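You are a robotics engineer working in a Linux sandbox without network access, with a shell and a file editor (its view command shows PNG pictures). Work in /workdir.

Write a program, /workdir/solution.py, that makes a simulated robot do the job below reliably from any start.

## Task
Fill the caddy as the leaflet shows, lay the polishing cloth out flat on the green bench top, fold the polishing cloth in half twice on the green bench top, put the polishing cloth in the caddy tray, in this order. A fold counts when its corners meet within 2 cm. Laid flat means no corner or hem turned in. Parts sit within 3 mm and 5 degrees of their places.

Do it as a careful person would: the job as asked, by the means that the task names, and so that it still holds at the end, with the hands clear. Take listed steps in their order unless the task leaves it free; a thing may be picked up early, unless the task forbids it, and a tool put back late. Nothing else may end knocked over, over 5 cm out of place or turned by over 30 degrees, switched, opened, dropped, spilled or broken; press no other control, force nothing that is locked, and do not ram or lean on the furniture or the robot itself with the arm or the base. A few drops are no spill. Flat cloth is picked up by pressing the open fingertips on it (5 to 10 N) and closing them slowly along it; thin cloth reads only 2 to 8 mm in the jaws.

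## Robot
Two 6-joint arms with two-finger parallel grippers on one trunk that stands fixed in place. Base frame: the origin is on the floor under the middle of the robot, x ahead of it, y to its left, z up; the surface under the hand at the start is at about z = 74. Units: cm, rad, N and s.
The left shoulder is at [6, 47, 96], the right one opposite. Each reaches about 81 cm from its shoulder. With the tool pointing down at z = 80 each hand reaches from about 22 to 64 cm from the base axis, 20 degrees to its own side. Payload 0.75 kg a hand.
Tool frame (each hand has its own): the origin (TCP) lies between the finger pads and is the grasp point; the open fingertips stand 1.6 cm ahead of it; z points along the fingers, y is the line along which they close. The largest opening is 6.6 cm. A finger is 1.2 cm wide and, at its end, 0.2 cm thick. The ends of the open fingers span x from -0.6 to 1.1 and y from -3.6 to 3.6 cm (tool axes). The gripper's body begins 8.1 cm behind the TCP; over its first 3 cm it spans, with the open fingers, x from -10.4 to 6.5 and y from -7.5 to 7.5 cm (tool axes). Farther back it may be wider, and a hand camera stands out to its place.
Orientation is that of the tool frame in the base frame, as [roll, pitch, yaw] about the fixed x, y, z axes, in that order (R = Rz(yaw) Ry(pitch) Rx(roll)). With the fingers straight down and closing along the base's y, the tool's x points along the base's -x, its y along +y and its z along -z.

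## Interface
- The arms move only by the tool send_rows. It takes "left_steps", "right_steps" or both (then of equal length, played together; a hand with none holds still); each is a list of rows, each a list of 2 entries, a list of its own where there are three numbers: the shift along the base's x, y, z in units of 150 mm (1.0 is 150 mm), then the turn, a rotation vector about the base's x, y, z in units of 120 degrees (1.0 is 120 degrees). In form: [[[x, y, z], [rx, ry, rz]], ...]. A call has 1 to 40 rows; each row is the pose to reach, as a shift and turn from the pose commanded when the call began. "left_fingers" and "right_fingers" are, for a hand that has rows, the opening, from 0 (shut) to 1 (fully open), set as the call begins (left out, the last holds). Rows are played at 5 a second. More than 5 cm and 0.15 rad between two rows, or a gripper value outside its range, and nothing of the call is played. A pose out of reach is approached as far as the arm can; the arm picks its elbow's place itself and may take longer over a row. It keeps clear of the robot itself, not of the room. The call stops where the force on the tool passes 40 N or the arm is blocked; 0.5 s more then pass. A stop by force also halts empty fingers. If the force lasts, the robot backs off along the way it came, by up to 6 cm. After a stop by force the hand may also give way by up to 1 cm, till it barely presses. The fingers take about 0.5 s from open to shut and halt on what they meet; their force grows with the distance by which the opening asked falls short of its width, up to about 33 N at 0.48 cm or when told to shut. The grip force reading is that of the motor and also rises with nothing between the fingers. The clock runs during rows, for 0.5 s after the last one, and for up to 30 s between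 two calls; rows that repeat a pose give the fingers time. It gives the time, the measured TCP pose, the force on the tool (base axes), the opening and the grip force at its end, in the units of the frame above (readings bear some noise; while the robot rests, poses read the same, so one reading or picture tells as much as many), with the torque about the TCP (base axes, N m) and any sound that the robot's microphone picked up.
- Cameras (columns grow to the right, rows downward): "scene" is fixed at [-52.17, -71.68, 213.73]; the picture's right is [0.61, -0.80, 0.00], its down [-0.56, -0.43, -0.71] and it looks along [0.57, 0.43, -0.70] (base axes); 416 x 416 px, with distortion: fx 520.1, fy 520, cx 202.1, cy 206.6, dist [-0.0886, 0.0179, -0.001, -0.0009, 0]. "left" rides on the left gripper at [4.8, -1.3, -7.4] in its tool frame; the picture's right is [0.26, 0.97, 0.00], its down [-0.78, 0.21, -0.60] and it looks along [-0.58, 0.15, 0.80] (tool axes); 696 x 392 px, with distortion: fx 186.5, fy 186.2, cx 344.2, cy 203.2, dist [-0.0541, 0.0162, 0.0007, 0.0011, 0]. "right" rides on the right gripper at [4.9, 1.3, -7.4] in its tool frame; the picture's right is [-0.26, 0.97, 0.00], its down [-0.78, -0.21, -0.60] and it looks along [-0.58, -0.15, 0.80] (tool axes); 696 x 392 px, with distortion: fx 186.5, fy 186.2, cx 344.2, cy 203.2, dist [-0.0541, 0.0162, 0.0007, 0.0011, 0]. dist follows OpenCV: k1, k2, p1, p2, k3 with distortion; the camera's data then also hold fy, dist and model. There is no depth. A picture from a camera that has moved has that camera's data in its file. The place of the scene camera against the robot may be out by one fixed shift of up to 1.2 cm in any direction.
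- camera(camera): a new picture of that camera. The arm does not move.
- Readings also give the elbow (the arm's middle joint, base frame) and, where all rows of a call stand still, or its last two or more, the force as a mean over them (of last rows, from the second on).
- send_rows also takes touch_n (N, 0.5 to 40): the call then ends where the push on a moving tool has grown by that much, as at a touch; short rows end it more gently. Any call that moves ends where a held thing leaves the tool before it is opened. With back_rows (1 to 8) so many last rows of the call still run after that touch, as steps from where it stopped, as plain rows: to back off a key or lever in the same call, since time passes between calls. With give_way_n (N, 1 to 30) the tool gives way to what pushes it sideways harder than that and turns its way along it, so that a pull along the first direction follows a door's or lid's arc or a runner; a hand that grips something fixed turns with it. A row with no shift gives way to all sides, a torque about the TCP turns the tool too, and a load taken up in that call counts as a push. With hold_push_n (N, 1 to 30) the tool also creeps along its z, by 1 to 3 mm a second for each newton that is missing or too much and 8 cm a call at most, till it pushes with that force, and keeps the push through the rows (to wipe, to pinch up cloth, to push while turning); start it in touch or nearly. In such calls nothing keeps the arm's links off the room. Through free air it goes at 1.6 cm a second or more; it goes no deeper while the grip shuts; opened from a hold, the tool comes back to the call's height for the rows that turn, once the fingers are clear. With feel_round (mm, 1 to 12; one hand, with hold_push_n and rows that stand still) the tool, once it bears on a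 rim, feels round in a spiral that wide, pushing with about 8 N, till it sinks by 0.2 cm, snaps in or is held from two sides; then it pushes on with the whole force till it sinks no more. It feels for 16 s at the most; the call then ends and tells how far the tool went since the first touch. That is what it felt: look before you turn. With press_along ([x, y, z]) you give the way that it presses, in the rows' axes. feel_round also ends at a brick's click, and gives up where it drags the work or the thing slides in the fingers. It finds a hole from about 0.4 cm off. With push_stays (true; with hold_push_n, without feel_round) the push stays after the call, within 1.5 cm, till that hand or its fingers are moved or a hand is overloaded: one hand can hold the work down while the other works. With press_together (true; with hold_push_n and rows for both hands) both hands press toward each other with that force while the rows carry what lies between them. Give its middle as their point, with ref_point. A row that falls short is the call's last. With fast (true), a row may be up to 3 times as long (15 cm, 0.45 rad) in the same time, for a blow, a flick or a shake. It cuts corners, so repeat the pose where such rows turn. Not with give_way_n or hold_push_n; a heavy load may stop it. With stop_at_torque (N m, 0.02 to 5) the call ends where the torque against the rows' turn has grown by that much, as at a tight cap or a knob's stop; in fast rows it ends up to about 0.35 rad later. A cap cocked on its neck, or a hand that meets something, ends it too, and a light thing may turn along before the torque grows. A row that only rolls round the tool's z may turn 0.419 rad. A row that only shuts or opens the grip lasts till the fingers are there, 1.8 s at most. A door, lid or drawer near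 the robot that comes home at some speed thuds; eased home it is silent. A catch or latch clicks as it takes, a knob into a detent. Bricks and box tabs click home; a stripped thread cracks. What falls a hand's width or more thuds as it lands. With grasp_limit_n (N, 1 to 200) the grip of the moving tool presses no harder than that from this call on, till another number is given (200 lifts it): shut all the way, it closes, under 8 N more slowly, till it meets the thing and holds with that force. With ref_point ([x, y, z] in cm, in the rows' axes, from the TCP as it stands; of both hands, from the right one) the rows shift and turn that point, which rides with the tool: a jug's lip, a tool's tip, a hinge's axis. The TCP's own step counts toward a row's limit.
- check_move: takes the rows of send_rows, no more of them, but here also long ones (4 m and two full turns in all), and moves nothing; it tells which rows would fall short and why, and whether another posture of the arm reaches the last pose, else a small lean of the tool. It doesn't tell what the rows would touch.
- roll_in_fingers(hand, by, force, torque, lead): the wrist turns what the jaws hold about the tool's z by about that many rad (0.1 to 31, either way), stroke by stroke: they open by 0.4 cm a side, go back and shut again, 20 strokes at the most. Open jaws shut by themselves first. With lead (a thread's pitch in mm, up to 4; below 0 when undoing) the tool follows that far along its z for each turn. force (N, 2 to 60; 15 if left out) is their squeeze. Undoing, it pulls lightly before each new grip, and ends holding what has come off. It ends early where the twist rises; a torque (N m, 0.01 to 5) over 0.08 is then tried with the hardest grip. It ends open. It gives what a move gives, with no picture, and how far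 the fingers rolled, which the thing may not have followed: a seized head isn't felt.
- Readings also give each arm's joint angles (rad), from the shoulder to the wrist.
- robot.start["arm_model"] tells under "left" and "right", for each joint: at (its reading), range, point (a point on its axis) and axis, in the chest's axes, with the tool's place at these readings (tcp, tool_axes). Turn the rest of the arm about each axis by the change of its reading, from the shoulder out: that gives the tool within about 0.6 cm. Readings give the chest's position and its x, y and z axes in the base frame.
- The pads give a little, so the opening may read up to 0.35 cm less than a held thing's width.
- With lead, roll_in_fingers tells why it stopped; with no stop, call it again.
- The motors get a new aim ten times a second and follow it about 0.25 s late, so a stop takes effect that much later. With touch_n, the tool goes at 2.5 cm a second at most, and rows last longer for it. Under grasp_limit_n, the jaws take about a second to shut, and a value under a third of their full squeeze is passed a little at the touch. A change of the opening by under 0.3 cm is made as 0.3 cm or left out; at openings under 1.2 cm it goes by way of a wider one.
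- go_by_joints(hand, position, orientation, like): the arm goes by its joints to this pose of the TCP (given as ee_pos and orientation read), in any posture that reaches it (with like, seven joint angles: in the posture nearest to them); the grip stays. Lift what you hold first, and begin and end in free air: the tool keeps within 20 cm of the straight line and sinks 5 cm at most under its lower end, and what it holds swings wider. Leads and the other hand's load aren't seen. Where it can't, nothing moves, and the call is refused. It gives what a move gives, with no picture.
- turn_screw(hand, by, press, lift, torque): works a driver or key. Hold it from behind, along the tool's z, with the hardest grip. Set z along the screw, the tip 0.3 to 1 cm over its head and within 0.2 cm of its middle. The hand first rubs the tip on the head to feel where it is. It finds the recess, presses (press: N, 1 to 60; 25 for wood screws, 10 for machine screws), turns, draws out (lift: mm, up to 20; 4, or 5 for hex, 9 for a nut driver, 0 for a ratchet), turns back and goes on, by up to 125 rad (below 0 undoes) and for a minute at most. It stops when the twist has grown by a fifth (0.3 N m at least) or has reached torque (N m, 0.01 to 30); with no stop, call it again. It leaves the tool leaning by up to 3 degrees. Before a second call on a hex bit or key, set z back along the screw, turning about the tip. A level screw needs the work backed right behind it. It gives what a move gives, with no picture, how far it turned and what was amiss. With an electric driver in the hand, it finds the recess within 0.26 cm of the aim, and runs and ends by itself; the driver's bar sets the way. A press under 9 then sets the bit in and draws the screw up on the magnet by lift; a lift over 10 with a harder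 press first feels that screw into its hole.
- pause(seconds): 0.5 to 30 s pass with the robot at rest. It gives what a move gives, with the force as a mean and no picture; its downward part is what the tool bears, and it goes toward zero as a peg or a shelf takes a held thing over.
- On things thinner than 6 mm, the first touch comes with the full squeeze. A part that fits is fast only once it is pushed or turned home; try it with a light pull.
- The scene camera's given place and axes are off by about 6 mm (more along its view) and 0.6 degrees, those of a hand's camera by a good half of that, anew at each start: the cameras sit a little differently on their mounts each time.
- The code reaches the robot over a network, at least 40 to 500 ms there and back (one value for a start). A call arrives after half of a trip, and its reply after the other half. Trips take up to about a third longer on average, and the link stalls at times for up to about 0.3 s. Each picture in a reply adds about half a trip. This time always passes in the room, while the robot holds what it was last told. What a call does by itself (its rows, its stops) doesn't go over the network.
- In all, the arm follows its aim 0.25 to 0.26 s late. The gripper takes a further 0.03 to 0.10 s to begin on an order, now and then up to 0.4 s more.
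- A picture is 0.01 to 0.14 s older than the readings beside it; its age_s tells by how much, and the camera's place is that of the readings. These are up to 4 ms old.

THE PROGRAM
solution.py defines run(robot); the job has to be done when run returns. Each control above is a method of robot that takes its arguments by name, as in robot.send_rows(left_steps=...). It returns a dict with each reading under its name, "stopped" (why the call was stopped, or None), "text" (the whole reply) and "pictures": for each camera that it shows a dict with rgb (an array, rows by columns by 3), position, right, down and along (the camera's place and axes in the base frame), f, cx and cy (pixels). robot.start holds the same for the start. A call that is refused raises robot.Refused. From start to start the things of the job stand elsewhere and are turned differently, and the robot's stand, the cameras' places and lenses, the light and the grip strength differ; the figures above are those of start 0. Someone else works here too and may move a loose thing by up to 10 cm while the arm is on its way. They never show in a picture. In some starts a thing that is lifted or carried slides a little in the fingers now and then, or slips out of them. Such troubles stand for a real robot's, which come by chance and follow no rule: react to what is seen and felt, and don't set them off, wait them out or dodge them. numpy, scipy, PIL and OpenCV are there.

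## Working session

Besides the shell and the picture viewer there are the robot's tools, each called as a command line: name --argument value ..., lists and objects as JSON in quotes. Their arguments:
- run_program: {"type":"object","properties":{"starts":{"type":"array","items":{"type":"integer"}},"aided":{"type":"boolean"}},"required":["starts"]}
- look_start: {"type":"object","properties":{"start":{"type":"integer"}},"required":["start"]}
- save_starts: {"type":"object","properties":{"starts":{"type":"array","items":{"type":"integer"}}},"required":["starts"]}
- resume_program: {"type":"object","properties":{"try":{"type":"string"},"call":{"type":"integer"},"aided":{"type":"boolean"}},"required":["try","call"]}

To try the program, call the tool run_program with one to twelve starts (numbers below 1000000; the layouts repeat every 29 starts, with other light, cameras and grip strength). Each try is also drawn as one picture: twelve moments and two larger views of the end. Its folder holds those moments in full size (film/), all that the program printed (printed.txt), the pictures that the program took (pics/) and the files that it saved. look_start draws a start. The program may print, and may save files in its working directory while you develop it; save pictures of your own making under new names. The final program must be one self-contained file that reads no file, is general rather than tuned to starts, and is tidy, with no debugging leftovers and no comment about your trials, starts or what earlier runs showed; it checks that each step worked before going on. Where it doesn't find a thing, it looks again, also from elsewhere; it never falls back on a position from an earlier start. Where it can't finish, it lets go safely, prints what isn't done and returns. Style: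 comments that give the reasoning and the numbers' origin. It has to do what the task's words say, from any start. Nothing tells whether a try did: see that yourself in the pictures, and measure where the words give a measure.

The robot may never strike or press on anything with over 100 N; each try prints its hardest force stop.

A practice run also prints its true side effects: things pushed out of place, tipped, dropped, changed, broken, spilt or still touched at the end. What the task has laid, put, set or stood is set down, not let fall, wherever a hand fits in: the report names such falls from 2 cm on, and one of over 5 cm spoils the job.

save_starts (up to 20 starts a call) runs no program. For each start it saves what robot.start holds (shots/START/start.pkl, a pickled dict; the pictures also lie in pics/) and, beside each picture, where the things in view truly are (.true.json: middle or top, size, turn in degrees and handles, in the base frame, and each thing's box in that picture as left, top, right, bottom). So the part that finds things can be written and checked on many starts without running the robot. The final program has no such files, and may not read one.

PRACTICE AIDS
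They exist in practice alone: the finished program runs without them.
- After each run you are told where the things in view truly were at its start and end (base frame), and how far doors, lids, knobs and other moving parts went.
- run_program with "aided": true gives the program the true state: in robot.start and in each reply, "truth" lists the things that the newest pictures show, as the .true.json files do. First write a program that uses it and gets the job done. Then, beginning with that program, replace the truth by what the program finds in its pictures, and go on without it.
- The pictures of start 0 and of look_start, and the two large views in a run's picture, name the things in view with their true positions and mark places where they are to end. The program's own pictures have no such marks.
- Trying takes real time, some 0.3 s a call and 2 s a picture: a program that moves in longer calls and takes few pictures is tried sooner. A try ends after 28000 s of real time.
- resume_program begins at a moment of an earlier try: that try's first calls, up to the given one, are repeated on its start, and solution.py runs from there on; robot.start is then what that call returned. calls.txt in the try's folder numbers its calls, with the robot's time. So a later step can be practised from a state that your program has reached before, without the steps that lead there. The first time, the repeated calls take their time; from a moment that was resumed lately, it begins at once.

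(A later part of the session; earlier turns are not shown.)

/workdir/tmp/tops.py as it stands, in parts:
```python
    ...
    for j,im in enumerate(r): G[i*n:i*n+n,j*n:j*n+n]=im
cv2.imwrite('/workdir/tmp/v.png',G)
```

run_program --starts '[408,409,410,411,412,413,414,415]' --aided true

```text
start 408: the program ran to its end; ended at 88 s after 38 calls; force stops 0; side effects: none; picture: runs/015_start408/film.png
truly, at the start (base frame, cm): lemon oil bottle middle [52.3, 42.8, 79.9], turned -121.0 degrees; paste wax jar middle [31.7, 42.3, 78.2], turned -119.0 degrees; nut lubricant stick middle [61.7, 42.2, 78.0], turned 82.0 degrees; lacquer gloss bottle middle [56.8, 35.3, 80.7], turned -30.0 degrees; string cleaner bottle middle [46.1, 39.6, 79.7], turned 16.0 degrees; polishing cloth middle [46.0, -33.5, 76.1], its own corners [[41.6, -28.0, 74.1], [36.8, -35.5, 75.7], [53.8, -36.6, 74.1], [52.8, -22.1, 74.1]], 23% lying open; green bench top top [64.8, -1.5, 74.0], turned 90.0 degrees; caddy tray top [40.3, 19.0, 74.6], turned -90.0 degrees; brown work board middle [44.1, 38.5, 74.6], turned -90.0 degrees; care caddy middle [44.3, 19.0, 75.6], turned -90.0 degrees; caddy leaflet middle [79.4, 20.9, 87.3], turned -88.0 degrees
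truly, at the end (base frame, cm): lemon oil bottle middle [52.3, 42.8, 79.9], turned -121.0 degrees; paste wax jar middle [31.7, 42.3, 78.2], turned -119.0 degrees; nut lubricant stick middle [61.7, 42.2, 78.0], turned 82.0 degrees; lacquer gloss bottle middle [56.8, 35.3, 80.7], turned -30.0 degrees; string cleaner bottle middle [46.1, 39.6, 79.7], turned 16.0 degrees; polishing cloth middle [46.9, -30.8, 75.8], its own corners [[41.0, -26.6, 74.1], [36.9, -35.8, 75.6], [55.1, -32.8, 74.1], [55.1, -18.0, 74.1]], 29% lying open; green bench top top [64.8, -1.5, 74.0], turned 90.0 degrees; caddy tray top [40.3, 19.0, 74.6], turned -90.0 degrees; brown work board middle [44.1, 38.5, 74.6], turned -90.0 degrees; care caddy middle [44.3, 19.0, 75.6], turned -90.0 degrees
EXC ,i,'i',3.3,0,0,kite=True)
  File "solution.py", line 2328, in trial
    tilt=next(t for t in D(np.arange(0,50,8)) if R.reaches(lifted(on_tips(at_height(p+2*flat(B),74),tool(yaw,t)),0)))
StopIteration

start 409: the program ran to its end; ended at 72 s after 30 calls; force stops 0; side effects: polishing cloth is still touched; picture: runs/015_start409/film.png
truly, at the start (base frame, cm): lemon oil bottle middle [52.8, 34.0, 79.9], turned 15.0 degrees; paste wax jar middle [27.8, 47.7, 75.9], turned 2.0 degrees; nut lubricant stick middle [45.4, 44.1, 78.0], turned 90.0 degrees; lacquer gloss bottle middle [38.8, 42.2, 80.7], turned 62.0 degrees; string cleaner bottle middle [61.7, 28.7, 75.2], turned 2.0 degrees; polishing cloth middle [50.5, -34.6, 75.9], its own corners [[43.2, -30.9, 74.1], [43.2, -40.6, 74.8], [60.1, -34.5, 74.1], [49.8, -22.3, 74.1]], 25% lying open; green bench top top [64.8, -1.5, 74.0], turned 90.0 degrees; caddy tray top [40.3, 19.0, 74.6], turned -90.0 degrees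; brown work board middle [46.9, 38.0, 74.6], turned -89.0 degrees; care caddy middle [44.3, 19.0, 75.6], turned -90.0 degrees; caddy leaflet middle [76.8, 11.1, 87.3], turned -86.0 degrees
truly, at the end (base frame, cm): lemon oil bottle middle [52.8, 34.0, 79.9], turned 15.0 degrees; paste wax jar middle [27.8, 47.7, 75.9], turned 2.0 degrees; nut lubricant stick middle [45.4, 44.1, 78.0], turned 90.0 degrees; lacquer gloss bottle middle [38.8, 42.2, 80.7], turned 62.0 degrees; string cleaner bottle middle [61.7, 28.7, 75.2], turned 2.0 degrees; polishing cloth middle [50.7, -34.7, 76.0], its own corners [[43.2, -30.9, 74.1], [43.2, -40.6, 74.7], [60.8, -34.1, 74.1], [50.3, -22.4, 74.1]], 26% lying open; green bench top top [64.8, -1.5, 74.0], turned 90.0 degrees; caddy tray top [40.3, 19.0, 74.6], turned -90.0 degrees; brown work board middle [46.9, 38.0, 74.6], turned -89.0 degrees; folded red t-shirt middle [47.9, -63.9, 74.9], turned -91.0 degrees; folded red t-shirt middle [46.2, -64.4, 76.9], turned -89.0 degrees; red t-shirt middle [86.0, -61.7, 78.8], its own corners (two of the hem, then the upper outer ends) [[76.6, -62.6, 74.8], [87.0, -59.8, 74.6], [78.0, -74.7, 75.6], [79.1, -55.7, 74.5]], the middle of its top edge [97.1, -65.0, 74.8], 12% lying open; t-shirt basket middle [86.8, -64.0, 78.5], turned -90.0 degrees
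EXC  ~~~~~~~~~~~^^^^^^
  File "solution.py", line 231, in follow
    raise Trouble(f"the {self.name} hand can't reach {np.round(pose[0])}")
<run_path>.Trouble: the right hand can't reach [ 65. -34.  79.]

start 410: the program ran to its end; ended at 169 s after 87 calls; force stops 0; side effects: none; picture: runs/015_start410/film.png
truly, at the start (base frame, cm): lemon oil bottle middle [41.9, 48.0, 79.9], turned 49.0 degrees; paste wax jar middle [29.7, 43.8, 78.2], turned -108.0 degrees; nut lubricant stick middle [31.9, 38.3, 77.2], turned 3.0 degrees; lacquer gloss bottle middle [52.9, 46.1, 80.7], turned 122.0 degrees; string cleaner bottle middle [55.8, 39.6, 79.7], turned 176.0 degrees; polishing cloth middle [42.6, -28.1, 75.9], its own corners [[35.7, -21.2, 74.1], [33.5, -29.8, 75.4], [43.4, -25.6, 79.2], [47.2, -18.1, 74.1]], 21% lying open; green bench top top [64.8, 3.5, 74.0], turned 90.0 degrees; caddy tray top [40.3, 24.0, 74.6], turned -90.0 degrees; care caddy middle [44.3, 24.0, 75.6], turned -90.0 degrees; brown work board middle [45.2, 43.5, 74.6], turned -89.0 degrees; caddy leaflet middle [79.2, 17.1, 87.3], turned -107.0 degrees
truly, at the end (base frame, cm): lemon oil bottle middle [41.9, 48.0, 79.9], turned 49.0 degrees; paste wax jar middle [29.7, 43.8, 78.2], turned -108.0 degrees; nut lubricant stick middle [31.9, 38.3, 77.2], turned 3.0 degrees; lacquer gloss bottle middle [52.9, 46.1, 80.7], turned 122.0 degrees; string cleaner bottle middle [55.8, 39.6, 79.7], turned 176.0 degrees; polishing cloth middle [48.0, -16.5, 75.0], its own corners [[46.5, -4.8, 75.0], [34.9, -1.8, 74.1], [49.3, -19.4, 74.1], [59.6, -28.8, 76.6]], 56% lying open; green bench top top [64.8, 3.5, 74.0], turned 90.0 degrees; caddy tray top [40.3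, 24.0, 74.6], turned -90.0 degrees; care caddy middle [44.3, 24.0, 75.6], turned -90.0 degrees; brown work board middle [45.2, 43.5, 74.6], turned -89.0 degrees
[np.True_, np.True_, np.True_, np.True_]

start 411: the program ran to its end; ended at 184 s after 86 calls; force stops 0; side effects: none; picture: runs/015_start411/film.png
truly, at the start (base frame, cm): lemon oil bottle middle [52.3, 43.2, 79.9], turned -158.0 degrees; paste wax jar middle [46.1, 48.8, 75.9], turned 0.0 degrees; nut lubricant stick middle [58.7, 35.5, 79.2], turned 179.0 degrees; lacquer gloss bottle middle [37.2, 33.8, 80.7], turned -166.0 degrees; string cleaner bottle middle [28.1, 36.2, 78.5], turned 79.0 degrees; polishing cloth middle [45.0, -30.5, 75.9], its own corners [[38.5, -26.4, 74.1], [36.2, -35.4, 75.9], [53.7, -29.9, 74.1], [45.9, -20.5, 74.3]], 23% lying open; green bench top top [64.8, -1.5, 74.0], turned 90.0 degrees; caddy tray top [40.3, 19.0, 74.6], turned -90.0 degrees; care caddy middle [44.3, 19.0, 75.6], turned -90.0 degrees; brown work board middle [45.3, 38.5, 74.6], turned -90.0 degrees
truly, at the end (base frame, cm): lemon oil bottle middle [52.3, 43.2, 79.9], turned -158.0 degrees; paste wax jar middle [46.1, 48.8, 75.9], turned 0.0 degrees; nut lubricant stick middle [58.7, 35.5, 79.2], turned 179.0 degrees; lacquer gloss bottle middle [37.2, 33.8, 80.7], turned -166.0 degrees; string cleaner bottle middle [28.1, 36.2, 78.5], turned 79.0 degrees; polishing cloth middle [44.1, -17.1, 74.7], its own corners [[23.7, -10.1, 74.2], [44.4, -6.7, 74.1], [62.7, -30.6, 75.1], [36.3, -15.9, 74.6]], 44% lying open; green bench top top [64.8, -1.5, 74.0], turned 90.0 degrees; caddy tray top [40.3, 19.0, 74.6], turned -90.0 degrees; brown work board middle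 [45.3, 38.5, 74.6], turned -90.0 degrees; care caddy middle [44.3, 19.0, 75.6], turned -90.0 degrees
[np.False_, np.True_, np.False_, np.False_]

start 412: the program ran to its end; ended at 177 s after 88 calls; force stops 0; side effects: none; picture: runs/015_start412/film.png
truly, at the start (base frame, cm): lemon oil bottle middle [37.5, 34.1, 79.9], turned 27.0 degrees; paste wax jar middle [53.5, 33.6, 78.2], turned 101.0 degrees; nut lubricant stick middle [62.3, 32.7, 78.0], turned -40.0 degrees; lacquer gloss bottle middle [58.7, 39.6, 80.7], turned -139.0 degrees; string cleaner bottle middle [40.9, 41.7, 79.7], turned 80.0 degrees; polishing cloth middle [45.3, -33.8, 76.0], its own corners [[38.0, -29.2, 74.1], [38.0, -39.3, 74.3], [54.6, -35.7, 74.1], [45.6, -21.9, 74.5]], 23% lying open; green bench top top [64.8, -1.5, 74.0], turned 90.0 degrees; caddy tray top [40.3, 19.0, 74.6], turned -90.0 degrees; care caddy middle [44.3, 19.0, 75.6], turned -90.0 degrees; brown work board middle [45.3, 38.5, 74.6], turned -90.0 degrees
truly, at the end (base frame, cm): lemon oil bottle middle [37.5, 34.1, 79.9], turned 27.0 degrees; paste wax jar middle [53.5, 33.6, 78.2], turned 101.0 degrees; nut lubricant stick middle [62.3, 32.7, 78.0], turned -40.0 degrees; lacquer gloss bottle middle [58.7, 39.6, 80.7], turned -139.0 degrees; string cleaner bottle middle [40.9, 41.7, 79.7], turned 80.0 degrees; polishing cloth middle [48.8, -15.5, 75.2], its own corners [[51.8, -6.9, 74.6], [36.9, -1.3, 74.8], [42.4, -15.5, 74.1], [62.0, -27.2, 76.7]], 43% lying open; green bench top top [64.8, -1.5, 74.0], turned 90.0 degrees; caddy tray top [40.3, 19.0, 74.6], turned -90.0 degrees; care caddy middle [44.3, 19.0, 75.6], turned -90.0 degrees; brown work board middle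 [45.3, 38.5, 74.6], turned -90.0 degrees
[np.True_, np.True_, np.True_, np.True_]

start 413: the program ran to its end; ended at 130 s after 52 calls; force stops 0; side effects: none; picture: runs/015_start413/film.png
truly, at the start (base frame, cm): lemon oil bottle middle [59.8, 38.3, 79.9], turned 170.0 degrees; paste wax jar middle [30.1, 39.0, 78.2], turned -13.0 degrees; nut lubricant stick middle [55.7, 48.2, 75.0], turned 0.0 degrees; lacquer gloss bottle middle [30.6, 51.7, 75.6], turned 180.0 degrees; string cleaner bottle middle [49.4, 39.2, 79.7], turned 95.0 degrees; polishing cloth middle [46.0, -29.5, 75.8], its own corners [[37.4, -26.7, 74.1], [37.5, -36.6, 75.2], [54.8, -28.5, 74.1], [43.8, -21.0, 74.1]], 26% lying open; green bench top top [64.8, -1.5, 74.0], turned 90.0 degrees; caddy tray top [40.3, 19.0, 74.6], turned -90.0 degrees; care caddy middle [44.3, 19.0, 75.6], turned -90.0 degrees; brown work board middle [45.3, 38.5, 74.6], turned -90.0 degrees
truly, at the end (base frame, cm): lemon oil bottle middle [59.8, 38.3, 79.9], turned 170.0 degrees; paste wax jar middle [30.1, 39.0, 78.2], turned -13.0 degrees; nut lubricant stick middle [55.7, 48.2, 75.0], turned 0.0 degrees; lacquer gloss bottle middle [30.6, 51.7, 75.6], turned 180.0 degrees; string cleaner bottle middle [49.4, 39.2, 79.7], turned 95.0 degrees; polishing cloth middle [51.7, -14.4, 75.2], its own corners [[44.7, -16.8, 74.1], [62.3, -31.6, 74.1], [46.7, -17.1, 75.2], [47.7, 6.2, 74.2]], 49% lying open; green bench top top [64.8, -1.5, 74.0], turned 90.0 degrees; caddy tray top [40.3, 19.0, 74.6], turned -90.0 degrees; brown work board middle [45.3, 38.5, 74.6], turned -90.0 degrees
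EXC ^^^^^^^^^^^^^^^^^^^^^^^^^
  File "solution.py", line 2328, in trial
    tilt=next(t for t in D(np.arange(0,50,8)) if R.reaches(lifted(on_tips(at_height(p+2*flat(B),74),tool(yaw,t)),0)))
StopIteration

start 414: the program ran to its end; ended at 129 s after 55 calls; force stops 0; side effects: none; picture: runs/015_start414/film.png
truly, at the start (base frame, cm): lemon oil bottle middle [37.1, 48.7, 75.4], turned -179.0 degrees; paste wax jar middle [31.6, 40.5, 78.2], turned 97.0 degrees; nut lubricant stick middle [42.5, 39.6, 79.2], turned -93.0 degrees; lacquer gloss bottle middle [37.7, 36.8, 80.7], turned -176.0 degrees; string cleaner bottle middle [54.6, 33.7, 77.2], turned 5.0 degrees; polishing cloth middle [52.8, -35.8, 76.0], its own corners [[47.1, -30.6, 74.1], [43.2, -37.1, 75.1], [61.6, -38.5, 74.1], [53.5, -26.1, 74.1]], 22% lying open; green bench top top [64.8, -1.5, 74.0], turned 90.0 degrees; caddy tray top [40.3, 19.0, 74.6], turned -90.0 degrees; brown work board middle [45.5, 38.4, 74.6], turned -90.0 degrees; care caddy middle [44.3, 19.0, 75.6], turned -90.0 degrees; caddy leaflet middle [79.4, 15.1, 87.3], turned -106.0 degrees
truly, at the end (base frame, cm): lemon oil bottle middle [37.1, 48.7, 75.4], turned -179.0 degrees; paste wax jar middle [31.6, 40.5, 78.2], turned 97.0 degrees; nut lubricant stick middle [42.5, 39.6, 79.2], turned -93.0 degrees; lacquer gloss bottle middle [37.7, 36.8, 80.7], turned -176.0 degrees; string cleaner bottle middle [54.6, 33.7, 77.2], turned 5.0 degrees; polishing cloth middle [50.1, -15.7, 75.1], its own corners [[51.5, -9.7, 74.1], [41.7, 2.2, 74.3], [40.2, -16.7, 74.1], [63.8, -30.7, 76.8]], 44% lying open; green bench top top [64.8, -1.5, 74.0], turned 90.0 degrees; caddy tray top [40.3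, 19.0, 74.6], turned -90.0 degrees; brown work board middle [45.5, 38.4, 74.6], turned -90.0 degrees
EXC ^^^^^^^^^^^^^^^^^^^^^^^^^
  File "solution.py", line 2328, in trial
    tilt=next(t for t in D(np.arange(0,50,8)) if R.reaches(lifted(on_tips(at_height(p+2*flat(B),74),tool(yaw,t)),0)))
StopIteration

start 415: the program ran to its end; ended at 92 s after 41 calls; force stops 0; side effects: none; picture: runs/015_start415/film.png
truly, at the start (base frame, cm): lemon oil bottle middle [67.3, 49.2, 75.4], turned -91.0 degrees; paste wax jar middle [34.6, 44.0, 78.2], turned 95.0 degrees; nut lubricant stick middle [42.2, 54.5, 78.0], turned -19.0 degrees; lacquer gloss bottle middle [51.6, 61.5, 75.6], turned -1.0 degrees; string cleaner bottle middle [33.1, 52.2, 79.7], turned 112.0 degrees; polishing cloth middle [55.7, -24.7, 75.9], its own corners [[50.2, -20.1, 74.1], [46.4, -28.8, 74.1], [63.3, -29.1, 74.1], [61.2, -13.4, 74.1]], 26% lying open; green bench top top [64.8, 8.5, 74.0], turned 90.0 degrees; caddy tray top [40.3, 29.0, 74.6], turned -90.0 degrees; brown work board middle [44.9, 48.3, 74.6], turned -91.0 degrees; care caddy middle [44.3, 29.0, 75.6], turned -90.0 degrees
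truly, at the end (base frame, cm): lemon oil bottle middle [67.3, 49.2, 75.4], turned -91.0 degrees; paste wax jar middle [34.6, 44.0, 78.2], turned 95.0 degrees; nut lubricant stick middle [42.2, 54.5, 78.0], turned -19.0 degrees; lacquer gloss bottle middle [51.6, 61.5, 75.6], turned -1.0 degrees; string cleaner bottle middle [33.1, 52.2, 79.7], turned 112.0 degrees; polishing cloth middle [55.7, -24.7, 75.8], its own corners [[50.2, -20.1, 74.1], [46.4, -28.8, 74.1], [63.3, -29.1, 74.1], [60.8, -13.0, 74.1]], 25% lying open; green bench top top [64.8, 8.5, 74.0], turned 90.0 degrees; caddy tray top [40.3, 29.0, 74.6], turned -90.0 degrees; brown work board middle [44.9, 48.3, 74.6], turned -91.0 degrees; caddy leaflet middle [80.1, 19.3, 87.3], turned -95.0 degrees; care caddy middle [44.3, 29.0, 75.6], turned -90.0 degrees
EXC ,i,'i',3.3,0,0,kite=True)
  File "solution.py", line 2328, in trial
    tilt=next(t for t in D(np.arange(0,50,8)) if R.reaches(lifted(on_tips(at_height(p+2*flat(B),74),tool(yaw,t)),0)))
StopIteration
```

```bash
cd /workdir; cat src/i_cloth.py src/j_hands.py
```

```text
# ---------------------------------------------------------------- seeing the cloth

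SIDE = 31.5                           # of the square cloth, as measured in the pictures
CELL = 0.2                            # of the maps of the bench


def yellow(view):
    """How much each pixel looks like the cloth; overexposed, it is paler and greener."""
    bright = ramp(view.val, 220, 250)
    return view.hue_near(45 + 4 * bright, 11 + 4 * bright) * ramp(view.sat + 0.15 * bright, 0.4, 0.6)


def crossing(a, u, b, v):
    """Where two level lines meet, each given as a point and a direction."""
    return a + u * np.cross(b - a, v)[2] / (np.cross(u, v)[2] + 1e-9)


class Outline:
    """The cloth's outline on the bench, from one or more views."""

    def __init__(self, views, scene, z=BENCH_Z + 0.1):
        xs, ys = np.arange(12, 90, CELL), scene.caddy[1] + np.arange(-90, 15, CELL)
        cells = grid(xs, ys, z)
        cloth, seen = np.ones(cells.shape[:2], np.float32), np.zeros(cells.shape[:2], bool)
        for view in views:
            colour, free = cv2.split(sample(np.dstack([yellow(view), view.free]).astype(np.float32),
                                            view.project(cells, spread=3.0)))
            # What stands up from the bench hides some of it, but never the same part in all views.
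            cloth = np.where(free > 0.99, np.minimum(cloth, colour), cloth)
            seen |= free > 0.99
        seen &= scene.caddy_distance(cells) > 0.3
        mask = cv2.morphologyEx(((cloth > 0.5) & seen).astype(np.uint8), cv2.MORPH_CLOSE, np.ones((3, 3)))
        contours = cv2.findContours(mask, cv2.RETR_EXTERNAL, cv2.CHAIN_APPROX_NONE)[0]
        contour = max(contours, key=cv2.contourArea, default=np.zeros((1, 1, 2), np.int32))
        mask = cv2.drawContours(0 * mask, [contour], 0, 1, -1)
        self.area, self.middle, self.origin = mask.sum() * CELL ** 2, cells[mask > 0].mean(0), cells[0, 0]
        inside, outside = (cv2.distanceTransform(m, cv2.DIST_L2, cv2.DIST_MASK_PRECISE) for m in (mask, 1 - mask))
        self.depths = (inside - outside + 0.5 - mask) * CELL
        rows, columns = contour[:, 0, 1], contour[:, 0, 0]
        hidden = cv2.dilate((~seen).astype(np.uint8), np.ones((5, 5)))[rows, columns]
        # Points 0.25 cm apart, counterclockwise as seen from above.
        points = gaussian_filter1d(cells[rows, columns], 1.0, axis=0, mode="wrap")
        way = np.r_[0, np.cumsum(norm(np.diff(points, axis=0)))]
        steps = np.arange(0, way[-1] + 0.01, 0.25)
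        self.points = np.array([np.interp(steps, way, column) for column in points.T]).T
        self.hidden = np.interp(steps, way, hidden) > 0

    def depth(self, points):
        """How far the points lie inside the outline; negative outside."""
        return sample(self.depths + 50, (points - self.origin)[..., 1::-1] / CELL) - 50

    def inward(self, i):
        return np.cross(UP, self.line(i - 8, i + 9)[1])

    def line(self, first, last):
        """A point and the direction of the line through a run of the outline, and its crookedness."""
        run = np.take(self.points, np.arange(first, last), axis=0, mode="wrap")
        _, spread, axes = np.linalg.svd(run - run.mean(0), full_matrices=False)
        return run.mean(0), axes[0] * np.sign(axes[0] @ (run[-1] - run[0])), spread[1] / np.sqrt(len(run))

    def corners(self):
        """The outline's tips as (doubt, tip, inward direction, index), the likest to a corner first."""
        before, after = (unit(np.roll(self.points, k, 0) - self.points) for k in (10, -10))
        sharp = (before * after).sum(1) - 2 * (np.cross(after, before)[:, 2] < 0)
        found = []
        while sharp.max() > -0.7:
            i = sharp.argmax()
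            sharp[np.arange(i - 10, i + 11) % len(sharp)] = -2
            if np.take(self.hidden, np.arange(i - 6, i + 7), mode="wrap").any():
                continue
            doubt = 0
            for length in (24, 12):   # a true corner has straight edges at a right angle
                (a, u, bend_a), (b, v, bend_b) = self.line(i - length, i - 1), self.line(i + 2, i + length + 1)
                doubt += abs(np.arcsin(np.clip(u @ v, -1, 1))) + 3 * (bend_a + bend_b)
            tip = crossing(a, u, b, v)
            found.append((doubt, tip if norm(tip - self.points[i]) < 1 else self.points[i], unit(v - u), i))
        return sorted(found, key=lambda corner: corner[0])

    def quadrangle(self):
        """Near left, near right, far right and far left corner, and the outline's worst gap to them."""
        box = cv2.boxPoints(cv2.minAreaRect(self.points[:, :2].astype(np.float32)))
        box = np.c_[box, self.points[:4, 2]]
        box = box[np.argsort([wrap(heading(p - box.mean(0)) - np.radians(270)) for p in box])]
        lines = []
        for a, b in zip(box, np.roll(box, -1, 0)):
            first, last = (norm(self.points - (a + (b - a) * share)).argmin() for share in (0.12, 0.88))
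            lines.append(self.line(first, first + max((last - first) % len(self.points), 3))[:2])
        corners = np.array([crossing(*lines[i - 1], *lines[i]) for i in range(4)])
        return corners, np.abs(self.depth(np.linspace(corners, np.roll(corners, -1, 0), 40))).max()

    def shift_in(self, view, near, radius, guess=np.zeros(3)):
        """How far a new view shows the outline round a point to have shifted, and how well it fits.

        Shifts within 4 cm of the guess are tried. The fit is 1 if all that is seen agrees.
        """
        steps = CELL * np.arange(-20 - int(radius / CELL), 21 + int(radius / CELL))
        cells = grid(near[0] + steps, near[1] + steps, self.origin[2])
        colour, free = cv2.split(sample(np.dstack([yellow(view), view.free]).astype(np.float32),
                                        view.project(cells + guess, spread=3.0)))
        depth, seen = self.depth(cells[20:-20, 20:-20]), np.float32(free > 0.99)
        pattern = np.float32(np.sign(depth) * (np.abs(depth) < 1.5) * (norm(cells[20:-20, 20:-20] - near) < radius))
        agree = cv2.matchTemplate((2 * colour - 1) * seen, pattern, cv2.TM_CCORR)
        fit = agree / np.maximum(cv2.matchTemplate(seen, np.abs(pattern), cv2.TM_CCORR), 0.4 * np.abs(pattern).sum() + 1)
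        shifts = grid(CELL * np.arange(-20, 21), CELL * np.arange(-20, 21), 0.0)
        best = np.unravel_index((fit - 0.01 * norm(shifts)).argmax(), fit.shape)
        return guess + shifts[best], fit[best]


# ---------------------------------------------------------------- handling the cloth

TOUCH_Z = BENCH_Z + 0.2               # of a fingertip that touches the cloth
PINCH = 4.2                           # the opening that a pinch begins with


def on_tips(spot, rot):
    """The tool pose whose fingertips' lowest edge is at the spot."""
    return spot - rot @ [0.25 + 0.85 * np.clip(-5 * rot[2, 0], -1, 1), 0, TIP], rot


class Pinch:
    """A way for one hand to pinch the cloth up at a point of its outline."""

    def __init__(self, arm, tip, inward, spot, yaw, tilt, opening=PINCH):
        self.arm, self.tip, self.inward, self.spot = arm, tip, inward, spot
        self.yaw, self.tilt, self.opening = yaw, tilt, opening

    @property
    def pose(self):
        return on_tips(at_height(self.spot, TOUCH_Z), tool(self.yaw, self.tilt))

    @property
    def fingers(self):
        return self.spot + np.outer([1, -1], flat(self.yaw + np.pi / 2)) * self.opening / 2

    def yaw_for(self, inward, flipped):
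        """The hand's heading that leaves the cloth untwisted when it runs inward from the jaws."""
        return self.yaw + wrap(heading(inward) - heading(self.inward) - np.pi * flipped)


class Handling:
    """Looking at the cloth, pinching it up, carrying it and letting it go."""

    def __init__(self, work):
        self.work, self.rig, self.scene = work, work.rig, work.scene
        self.left, self.right = work.left, work.right

    def view_of(self, arm, target, distance=42):
        """A picture with the target in the middle of the part that the fingers leave free."""
        bearing = arm.bearing(target)
        target = at_height(target, BENCH_Z) - flat(bearing) * 0.07 * distance
        for tilt in (5, 15, 25, 35, 45, 55, 65):
            pose = aimed(target, distance, bearing, tilt)
            if arm.reaches(pose):
                break
        self.work.go(arm, pose, opening=0, speed=26)
        return self.rig.look(arm)

    def survey(self, near):
        """The cloth's outline, from as many views as it takes to see all of it."""
        views, targets = [], []
        elsewhere = [np.array([x, self.scene.caddy[1] + y, BENCH_Z]) for y in (-50, -28, -72) for x in (36, 56)]
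        for _ in range(8):
            targets.append(at_height(near, BENCH_Z))
            views.append(self.view_of(self.right, near))
            outline = Outline(views, self.scene)
            unseen = outline.points[outline.hidden] if outline.area > 40 else np.array(elsewhere)
            gaps = norm(unseen[:, None] - targets).min(1)
            if gaps.max(initial=0) < 5:
                break
            # Aimed beyond the hidden stretch, the next view shows what the cloth has there.
            near = unseen[gaps.argmax()] + 4 * unit(unseen[gaps.argmax()] - outline.middle) * (outline.area > 40)
        outline.views = views  # say(
        if outline.area <= 40:
            raise Trouble("the cloth was not found on the bench")
        return outline

    def rate(self, pinch):
        """How awkward a pinch is; infinite if the hand can't make it."""
        cost = 0.5 * posture_cost(pinch.arm, pinch.pose, 6) + 1.5 * pinch.tilt
        farther = pinch.pose[0] + 1.5 * flat(pinch.arm.bearing(pinch.spot)), pinch.pose[1]
        if np.isfinite(cost) and pinch.arm.reaches(farther) and pinch.spot[0] > self.scene.front + 1:
            balls = hand_balls(pinch.opening)
            gap = self.scene.clearance([lifted(pinch.pose, 0.5)], balls[balls[:, 2] < -0.9])[0]
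            if gap > 0.8 and self.scene.caddy_distance(pinch.fingers).min() > 1.2:
                return cost
        return np.inf

    def best_pinch(self, arm, outline, tip, inward, turns=(0, 25, -25, 50, -50, 90), toward=None, opening=PINCH):
        """The cost and the best pinch at a tip, the jaws turned by so many degrees from inward.

        Unturned, the outer finger stands beside the cloth, as a wall that the inner finger
        pushes it up against; else both stand on it. toward is the hand's favoured heading.
        """
        near = (tip + grid(*[np.arange(-5, 5.1, 0.2)] * 2, 0.0)).reshape(-1, 3)
        best = (np.inf, None)
        for turn in np.radians(turns):
            across, spot = flat(heading(inward) + turn), tip + inward * (opening / 2 - 0.2)
            if turn:
                depth = np.minimum(*(outline.depth(near + across * side * opening / 2) for side in (1, -1)))
                spot = near[(norm(near - tip) + 10 * np.maximum(0.5 - depth, 0)).argmin()]
            for side in (1, -1):
                yaw = arm.bearing(spot) + wrap(heading(across) + side * np.pi / 2 - arm.bearing(spot))
                for tilt in np.radians([0, 8, 16, 24, 32, 40]):
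                    pinch = Pinch(arm, tip, inward, spot, yaw, tilt, opening)
                    cost = self.rate(pinch) + 0.3 * (turn != 0)
                    if toward is not None:
                        cost += 0.3 * abs(wrap(yaw - toward))
                    if cost < best[0]:
                        best = (cost, pinch)
        return best

    def take(self, pinch, outline, radius=5.0):
        """Press the open fingertips on the cloth and shut them along it."""
        arm, rig, tip, spot = pinch.arm, self.rig, pinch.tip, pinch.spot
        for attempt in range(3):
            self.work.go(arm, lifted(pinch.pose, 6), opening=pinch.opening)
            # Shutting drags the whole cloth along, so it is looked at anew before each pinch.
            shift, fit = outline.shift_in(rig.look(arm), tip, radius, pinch.tip - tip)
            say("  hover", arm.name, rig.robot.n, shift[:2], fit, "yaw", np.degrees([pinch.yaw, pinch.tilt, wrap(pinch.yaw + np.pi / 2 - heading(pinch.inward), np.pi)]).round(), true_tip(self, tip + shift))
            if fit < 0.3:
                raise Trouble("the cloth is not where it was")
            pinch.tip, pinch.spot = tip + shift, spot + shift
            above = lifted(pinch.pose, 0.5)
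            if not arm.reaches(above):
                raise Trouble("the cloth has slid out of reach")
            rig.move(arm, above, speed=9, hold=1)
            rig.settle(arm, above, 0.25, 2)
            for _ in range(3):
                before = arm.pose[0][2]
                rig.jaws(arm, pinch.opening, rows=6, hold_push_n=6, press_along=[0, 0, -1])
                if arm.force[2] > 6 or arm.pose[0][2] > before - 0.1:
                    break
            say("  pressed", arm.pose[0] - pinch.pose[0], arm.force)  # say(
            rig.jaws(arm, 0, rows=5, hold_push_n=6, press_along=[0, 0, -1])
            rig.shut(arm)
            say("  shut", arm.pose[0] - pinch.pose[0], arm.width, arm.grip)  # say(
            arm.lead = np.zeros(6)
            arm.resync()
            arm.goal = arm.pose
            rig.move(arm, lifted(pinch.pose, 2.2), speed=6, hold=1)
            say("  up", arm.width, arm.grip, rig.robot.t)
            if self.holds(arm):
                return
        raise Trouble("the cloth couldn't be pinched up")

    @staticmethod
    def holds(arm):
        """Empty jaws read 0.00 and one layer of the cloth 0.06 cm."""
        return 0.03 < arm.width < 2.5

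    @staticmethod
    def holding(arm, spot, yaw):
        """Joint angles that bring the fingertips to the spot, tilted no more than the reach asks."""
        bearing = arm.bearing(spot)
        upright = tool(bearing + np.clip(wrap(yaw - bearing), -2.5, 2.5))
        best = (np.inf, None)
        for tilt in np.radians(np.arange(0, 90, 3)):
            pose = on_tips(spot, rot_of(np.cross(flat(bearing), UP) * tilt) @ upright)
            q = arm.inverse(pose)
            if q is not None and arm.within_limits(q):
                best = min(best, (tilt + 4 * max(0.8 - q[2], 0) + 4 * max(0.35 - q[4], 0), q), key=lambda b: b[0])
        if best[1] is None:
            raise Trouble(f"the {arm.name} hand can't reach {np.round(spot)}")
        return best[1]

    def carry(self, ways, speed=12.0, hold=1):
        """Lead the hands in step along {arm: [(fingertips' spot, heading), ...]}."""
        dense = {}
        for arm, way in ways.items():
            p, rot = arm.pose
            now = p - on_tips(np.zeros(3), rot)[0]
            yaw = heading(rot_of(np.cross(rot[:, 2], -UP)) @ rot[:, 1]) - np.pi / 2
            keys = np.array([[*spot, arm.bearing(spot) + wrap(turn - arm.bearing(spot))] for spot, turn in [(now, yaw), *way]])
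            dense[arm] = np.vstack([np.linspace(a, b, 6)[1:] for a, b in zip(keys, keys[1:])])
        qs = {arm: np.array([arm.angles] + [self.holding(arm, key[:3], key[3]) for key in keys])
              for arm, keys in dense.items()}
        spans = [[max(norm(b[0] - a[0]) / (speed / 5), norm(vector_of(b[1] @ a[1].T)) / 0.11, 1e-6)
                  for a, b in zip(map(arm.forward, q), map(arm.forward, q[1:]))] for arm, q in qs.items()]
        ends = np.r_[0, np.cumsum(np.max(spans, axis=0))]
        shares = eased(int(np.ceil(ends[-1] + 1.5))) * ends[-1]
        stopped = self.rig.play({arm: np.array([np.interp(shares, ends, column) for column in q.T]).T
                                 for arm, q in qs.items()}, hold=hold)
        if stopped: say("  carry stopped", stopped, [(a.pose[0], a.q, a.force) for a in ways])
        if stopped and any(norm(arm.pose[0] - arm.forward(q[-1])[0]) > 1.5 for arm, q in qs.items()):
            raise Trouble(f"the hands were stopped: {stopped}")
        if not all(self.holds(arm) for arm in ways):
            raise Trouble("the cloth has slipped out")

    def release(self, outwards):
        """Open {arm: direction} and draw back that way, which brushes the pinched bit flat."""
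        for arm in outwards:
            self.rig.jaws(arm, 3.0)
        self.rig.play({arm: arm.swing(*[self.scene.raised(arm, (arm.goal[0] + way * out, arm.goal[1]), up)
                                        for out, up in ((2.0, 0.2), (3.5, 1.5), (3.5, 7))], speed=8)
                       for arm, way in outwards.items()})
```

```bash
cd /workdir && for s in 408 409 410 411 412 413 414 415; do echo == $s; grep -v "^ \|^Trace\|^$" runs/015_start$s/log.txt | cut -c1-200; done; python3 - <<'E'
import cv2,numpy as np,glob
rows=[]
for s in range(408,416):
    im=cv2.imread(f'runs/015_start{s}/tiles.png')
    if im is None: continue
    r=np.zeros((128,128*7,3),np.uint8); r[:,:im.shape[1]]=im[:,:128*7]; cv2.putText(r,str(s),(128*6+60,60),0,.6,(255,255,255)); rows.append(r)
cv2.imwrite('tmp/v.png',cv2.resize(np.vstack(rows),None,fx=1.3,fy=1.3))
E
```

```text
== 408
LOOK heap 21 57.2 1 0.22 [4.96, 16.97, 18.97, 22.52] 3.309999942779541 T[[41.9,-28.0,0.1],[37.1,-35.5,1.7],[54.1,-36.6,0.1],[53.1,-22.1,0.1]] open 0.23 top 80.7
i1.8 s0 hi ok z0 0.09 [0.18, 33.5] 0.18 33.0 tip in tool [-0.0, 0.48, 1.92] 75.2
StopIteration
== 409
LOOK heap 21 54.9 1 0.25 [15.33, 18.05, 18.02, 12.17] 3.630000114440918 T[[43.2,-30.6,0.1],[43.1,-40.3,0.8],[60.1,-34.3,0.1],[49.8,-22.1,0.1]] open 0.25 top 79.7
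i2.5 s0 low MISS z0 0.37 [0.34, 33.2] 0.19 32.9 tip in tool [0.19, -1.91, 8.38] 72.2
<run_path>.Trouble: the right hand can't reach [ 65. -34.  79.]
== 410
LOOK heap 21 52.5 1 0.21 [16.9, 4.92, 17.31, 22.61] 2.6600000858306885 T[[35.9,-20.8,0.1],[33.8,-29.4,1.4],[43.7,-25.1,5.2],[47.4,-17.6,0.1]] open 0.21 top 80.3
i3.3 s0 hi ok z0 0.5 [0.23, 30.9] 0.23 31.1 tip in tool [0.81, 0.65, 1.59] 69.6
i3.3 s0 hi ok z0 0.5 [0.24, 30.8] 0.24 30.5 tip in tool [2.3, 0.72, 1.02] 93.1
hang T[[30.2,7.8,18.1],[34.7,4.1,5.5],[32.0,-0.8,19.3],[29.7,2.8,44.2]] open 0.15 top 119.9
LOOK kite 53 118.3 1 0.54 [42.03, 18.44, 30.6, 16.49] 5.289999961853027 T[[48.1,-6.2,1.2],[36.6,-3.0,0.4],[50.8,-19.5,0.1],[61.6,-31.0,0.8]] open 0.54 top 78.1
i3.3 s0 low ok z0 0.44 [0.24, 30.8] 0.23 31.5 tip in tool [-0.47, 0.07, 1.33] 134.2
i1.8 s0.12 low ok z0 0.44 [0.23, 31.0] 0.21 31.3 tip in tool [0.13, 0.67, 2.9] 158.3
== 411
LOOK heap 21 56.8 1 0.22 [15.22, 5.92, 20.18, 20.64] 4.110000133514404 T[[39.3,-26.2,0.1],[37.0,-35.2,1.9],[54.5,-29.7,0.1],[46.7,-20.3,0.3]] open 0.23 top 81.3
i1.8 s0.12 low MISS z0 -0.39 [0.0, 25.7] 0.0 25.9 tip in tool [0.39, 3.56, 8.73] 74.8
i3.3 s0 hi ok z0 -0.42 [0.19, 33.5] 0.19 32.7 tip in tool [-0.43, 0.63, -0.19] 101.2
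hang T[[30.0,1.2,1.3],[27.8,10.7,15.6],[31.4,3.9,45.1],[26.9,1.6,15.1]] open 0.11 top 119.1
LOOK kite 53 125.3 2 0.39 [20.77, 20.8, 47.7, 14.26] 2.5199999809265137 T[[25.1,-10.0,0.6],[45.3,-6.4,0.1],[64.3,-30.4,1.2],[37.9,-15.7,0.6]] open 0.43 top 76.9
i3.3 s0.12 low MISS z0 -0.1 [0.0, 16.0] 0.0 15.8 tip in tool [0.56, 1.43, 8.57] 147.4
i1.8 s0 low MISS z0 0.15 [0.0, 26.1] 0.0 25.3 tip in tool [0.05, 1.84, 8.56] 173.9
== 412
LOOK heap 21 53.8 1 0.21 [17.0, 20.72, 18.5, 5.15] 3.5399999618530273 T[[37.8,-29.4,0.1],[37.8,-39.5,0.3],[54.4,-35.9,0.1],[45.4,-22.1,0.5]] open 0.23 top 80.3
i2.5 s0.12 hi ok z0 0.2 [0.24, 27.8] 0.24 27.6 tip in tool [-0.47, 1.19, 2.83] 75.3
i3.3 s0 hi ok z0 0.2 [0.51, 2.9] 0.22 27.8 tip in tool [0.24, 0.64, 2.67] 105.9
hang T[[36.7,8.5,19.7],[32.9,4.2,5.2],[30.8,1.9,15.8],[30.5,4.9,43.5]] open 0.14 top 120.2
LOOK kite 54 125.2 1 0.45 [37.85, 14.05, 34.76, 14.43] 5.590000152587891 T[[51.2,-7.7,0.4],[38.0,-2.0,0.1],[42.7,-16.2,0.1],[62.3,-29.1,1.7]] open 0.46 top 77.5
i1.8 s0 hi ok z0 0.21 [0.15, 27.7] 0.15 28.0 tip in tool [-0.0, -0.18, 1.59] 141.5
i3.3 s0.12 hi ok z0 0.19 [0.24, 28.2] 0.24 27.8 tip in tool [0.02, -0.11, 1.0] 166.6
== 413
LOOK heap 21 59.2 1 0.26 [23.74, 18.37, 17.24, 14.93] 9.699999809265137 T[[37.5,-26.8,0.1],[37.8,-36.7,1.2],[54.9,-28.2,0.1],[43.8,-20.9,0.1]] open 0.26 top 80.6
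i3.3 s0.12 low ok z0 0.25 [0.2, 31.3] 0.2 31.5 tip in tool [1.09, 0.32, 1.39] 78.3
i3.3 s0 hi ok z0 0.19 [0.25, 30.9] 0.2 31.4 tip in tool [1.12, 0.44, 1.49] 105.9
hang T[[32.6,3.8,13.9],[30.1,3.0,42.2],[29.9,3.0,17.7],[33.7,10.1,3.0]] open 0.16 top 117.8
LOOK kite 52 129.0 1 0.5 [23.29, 10.85, 27.62, 47.47] 4.460000038146973 T[[44.6,-16.7,0.1],[62.5,-31.2,0.1],[46.6,-17.0,1.2],[47.2,6.3,0.2]] open 0.49 top 78.1
StopIteration
== 414
LOOK heap 23 57.2 2 0.22 [12.81, 13.29, 19.26, 15.13] 2.2300000190734863 T[[47.6,-30.0,0.1],[43.8,-36.6,1.1],[62.2,-37.7,0.1],[53.9,-25.4,0.1]] open 0.22 top 80.7
a3.0 s0 hi MISS z0 -0.08 [0.19, 1.5] 0.0 20.9 tip in tool [-4.29, -0.43, 8.87] 80.0
i3.3 s0 hi ok z0 -0.12 [0.22, 26.7] 0.22 27.2 tip in tool [-0.49, 0.32, 1.64] 108.6
hang T[[34.0,9.3,18.0],[33.8,8.1,3.9],[32.7,2.0,15.8],[31.3,4.3,44.6]] open 0.14 top 120.0
LOOK kite 55 129.0 1 0.45 [44.41, 17.98, 18.61, 24.43] 6.630000114440918 T[[51.7,-9.1,0.1],[41.7,2.7,0.3],[40.5,-16.2,0.1],[64.3,-29.9,2.8]] open 0.44 top 77.4
StopIteration
== 415
LOOK heap 23 57.9 2 0.25 [16.97, 13.76, 19.25, 17.24] 5.630000114440918 T[[50.2,-19.8,0.1],[46.4,-28.5,0.1],[63.3,-28.8,0.1],[61.2,-13.1,0.1]] open 0.26 top 80.3
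a3.0 s0.12 low MISS z0 0.07 [0.0, 2.1] 0.0 0.0 tip in tool [2.71, 0.37, 9.65] 80.8
StopIteration
```

View /workdir/tmp/v.png

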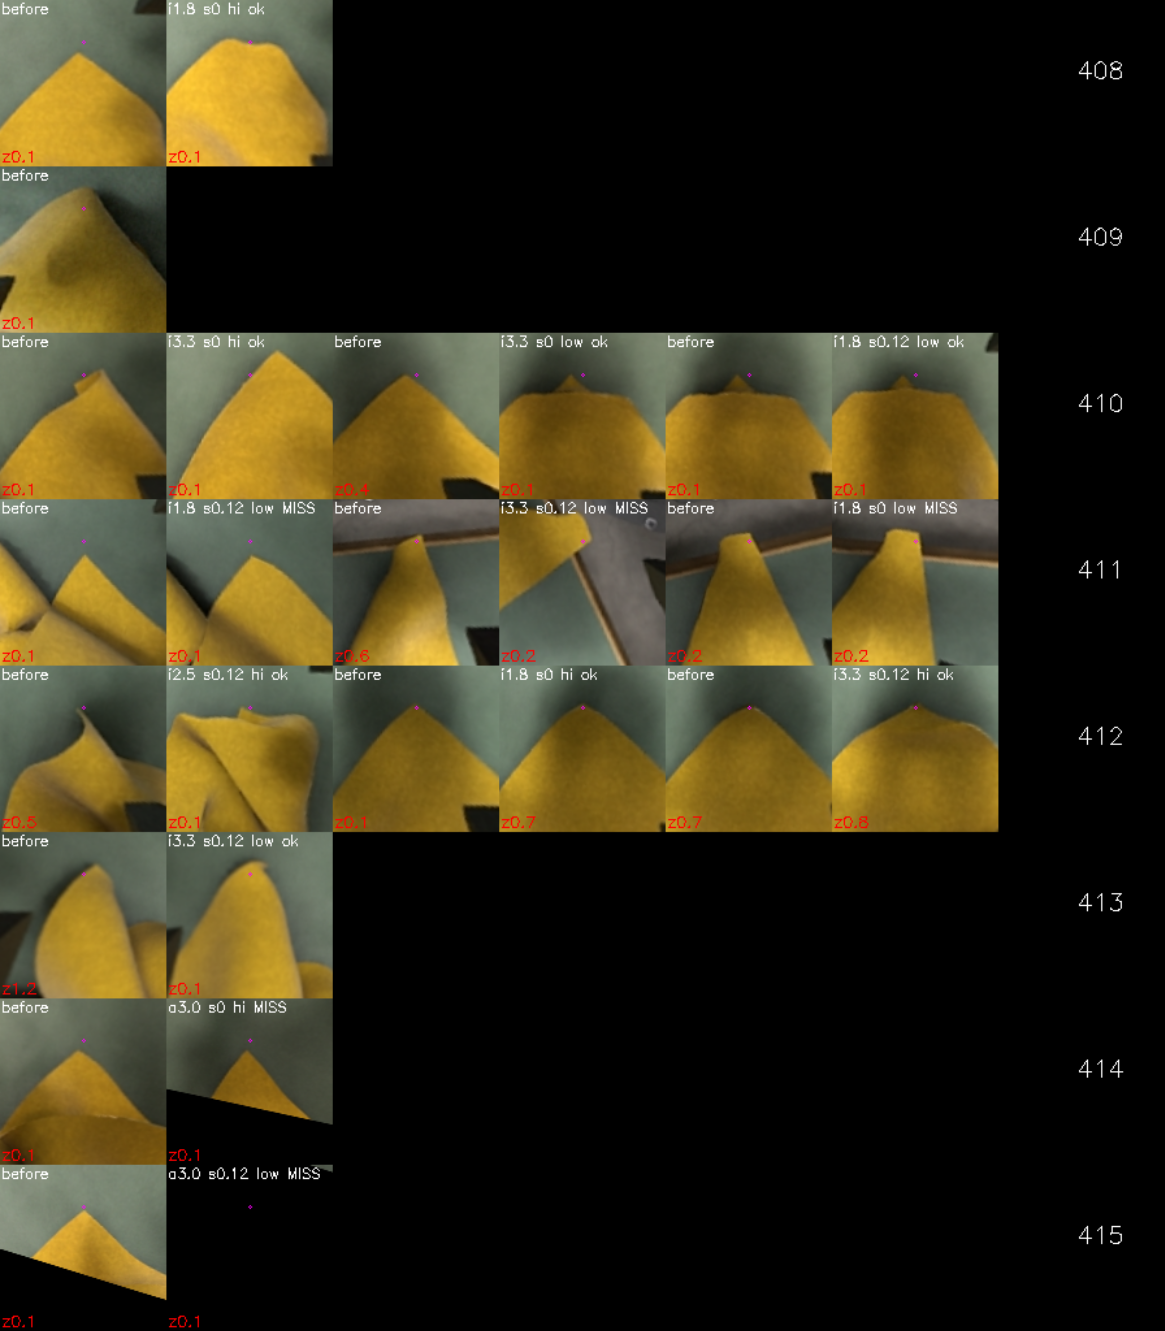

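```bash
cd /workdir
cat tmp/tops.py; python3 - <<'E'
import cv2,numpy as np,glob
ims=[]
for s in range(408,416):
    for f in sorted(glob.glob(f'runs/015_start{s}/top_*.png')): ims.append(cv2.imread(f))
while len(ims)%5: ims.append(0*ims[0])
cv2.imwrite('tmp/v.png',np.vstack([np.hstack(ims[i:i+5]) for i in range(0,len(ims),5)]))
E
```

```text
import sys,glob,cv2,numpy as np
from PIL import Image
sc=float(sys.argv[1]); rows=[]
for d in sys.argv[2:]:
    a=None
    if ':' in d: d,a=d.split(':')
    F=sorted(glob.glob(f'/workdir/runs/{d}/top_*.png')); F=eval(f'F[{a.replace("_",":")}]') if a else F
    rows.append([cv2.resize(cv2.imread(f),None,fx=sc,fy=sc,interpolation=cv2.INTER_AREA) for f in F])
n=rows[0][0].shape[0]; W=min(max(map(len,rows)),1900//n); rows=[r[i:i+W] for r in rows for i in range(0,len(r),W)]
G=np.zeros((len(rows)*n,W*n,3),np.uint8)
for i,r in enumerate(rows):
    for j,im in enumerate(r): G[i*n:i*n+n,j*n:j*n+n]=im
cv2.imwrite('/workdir/tmp/v.png',G)
```

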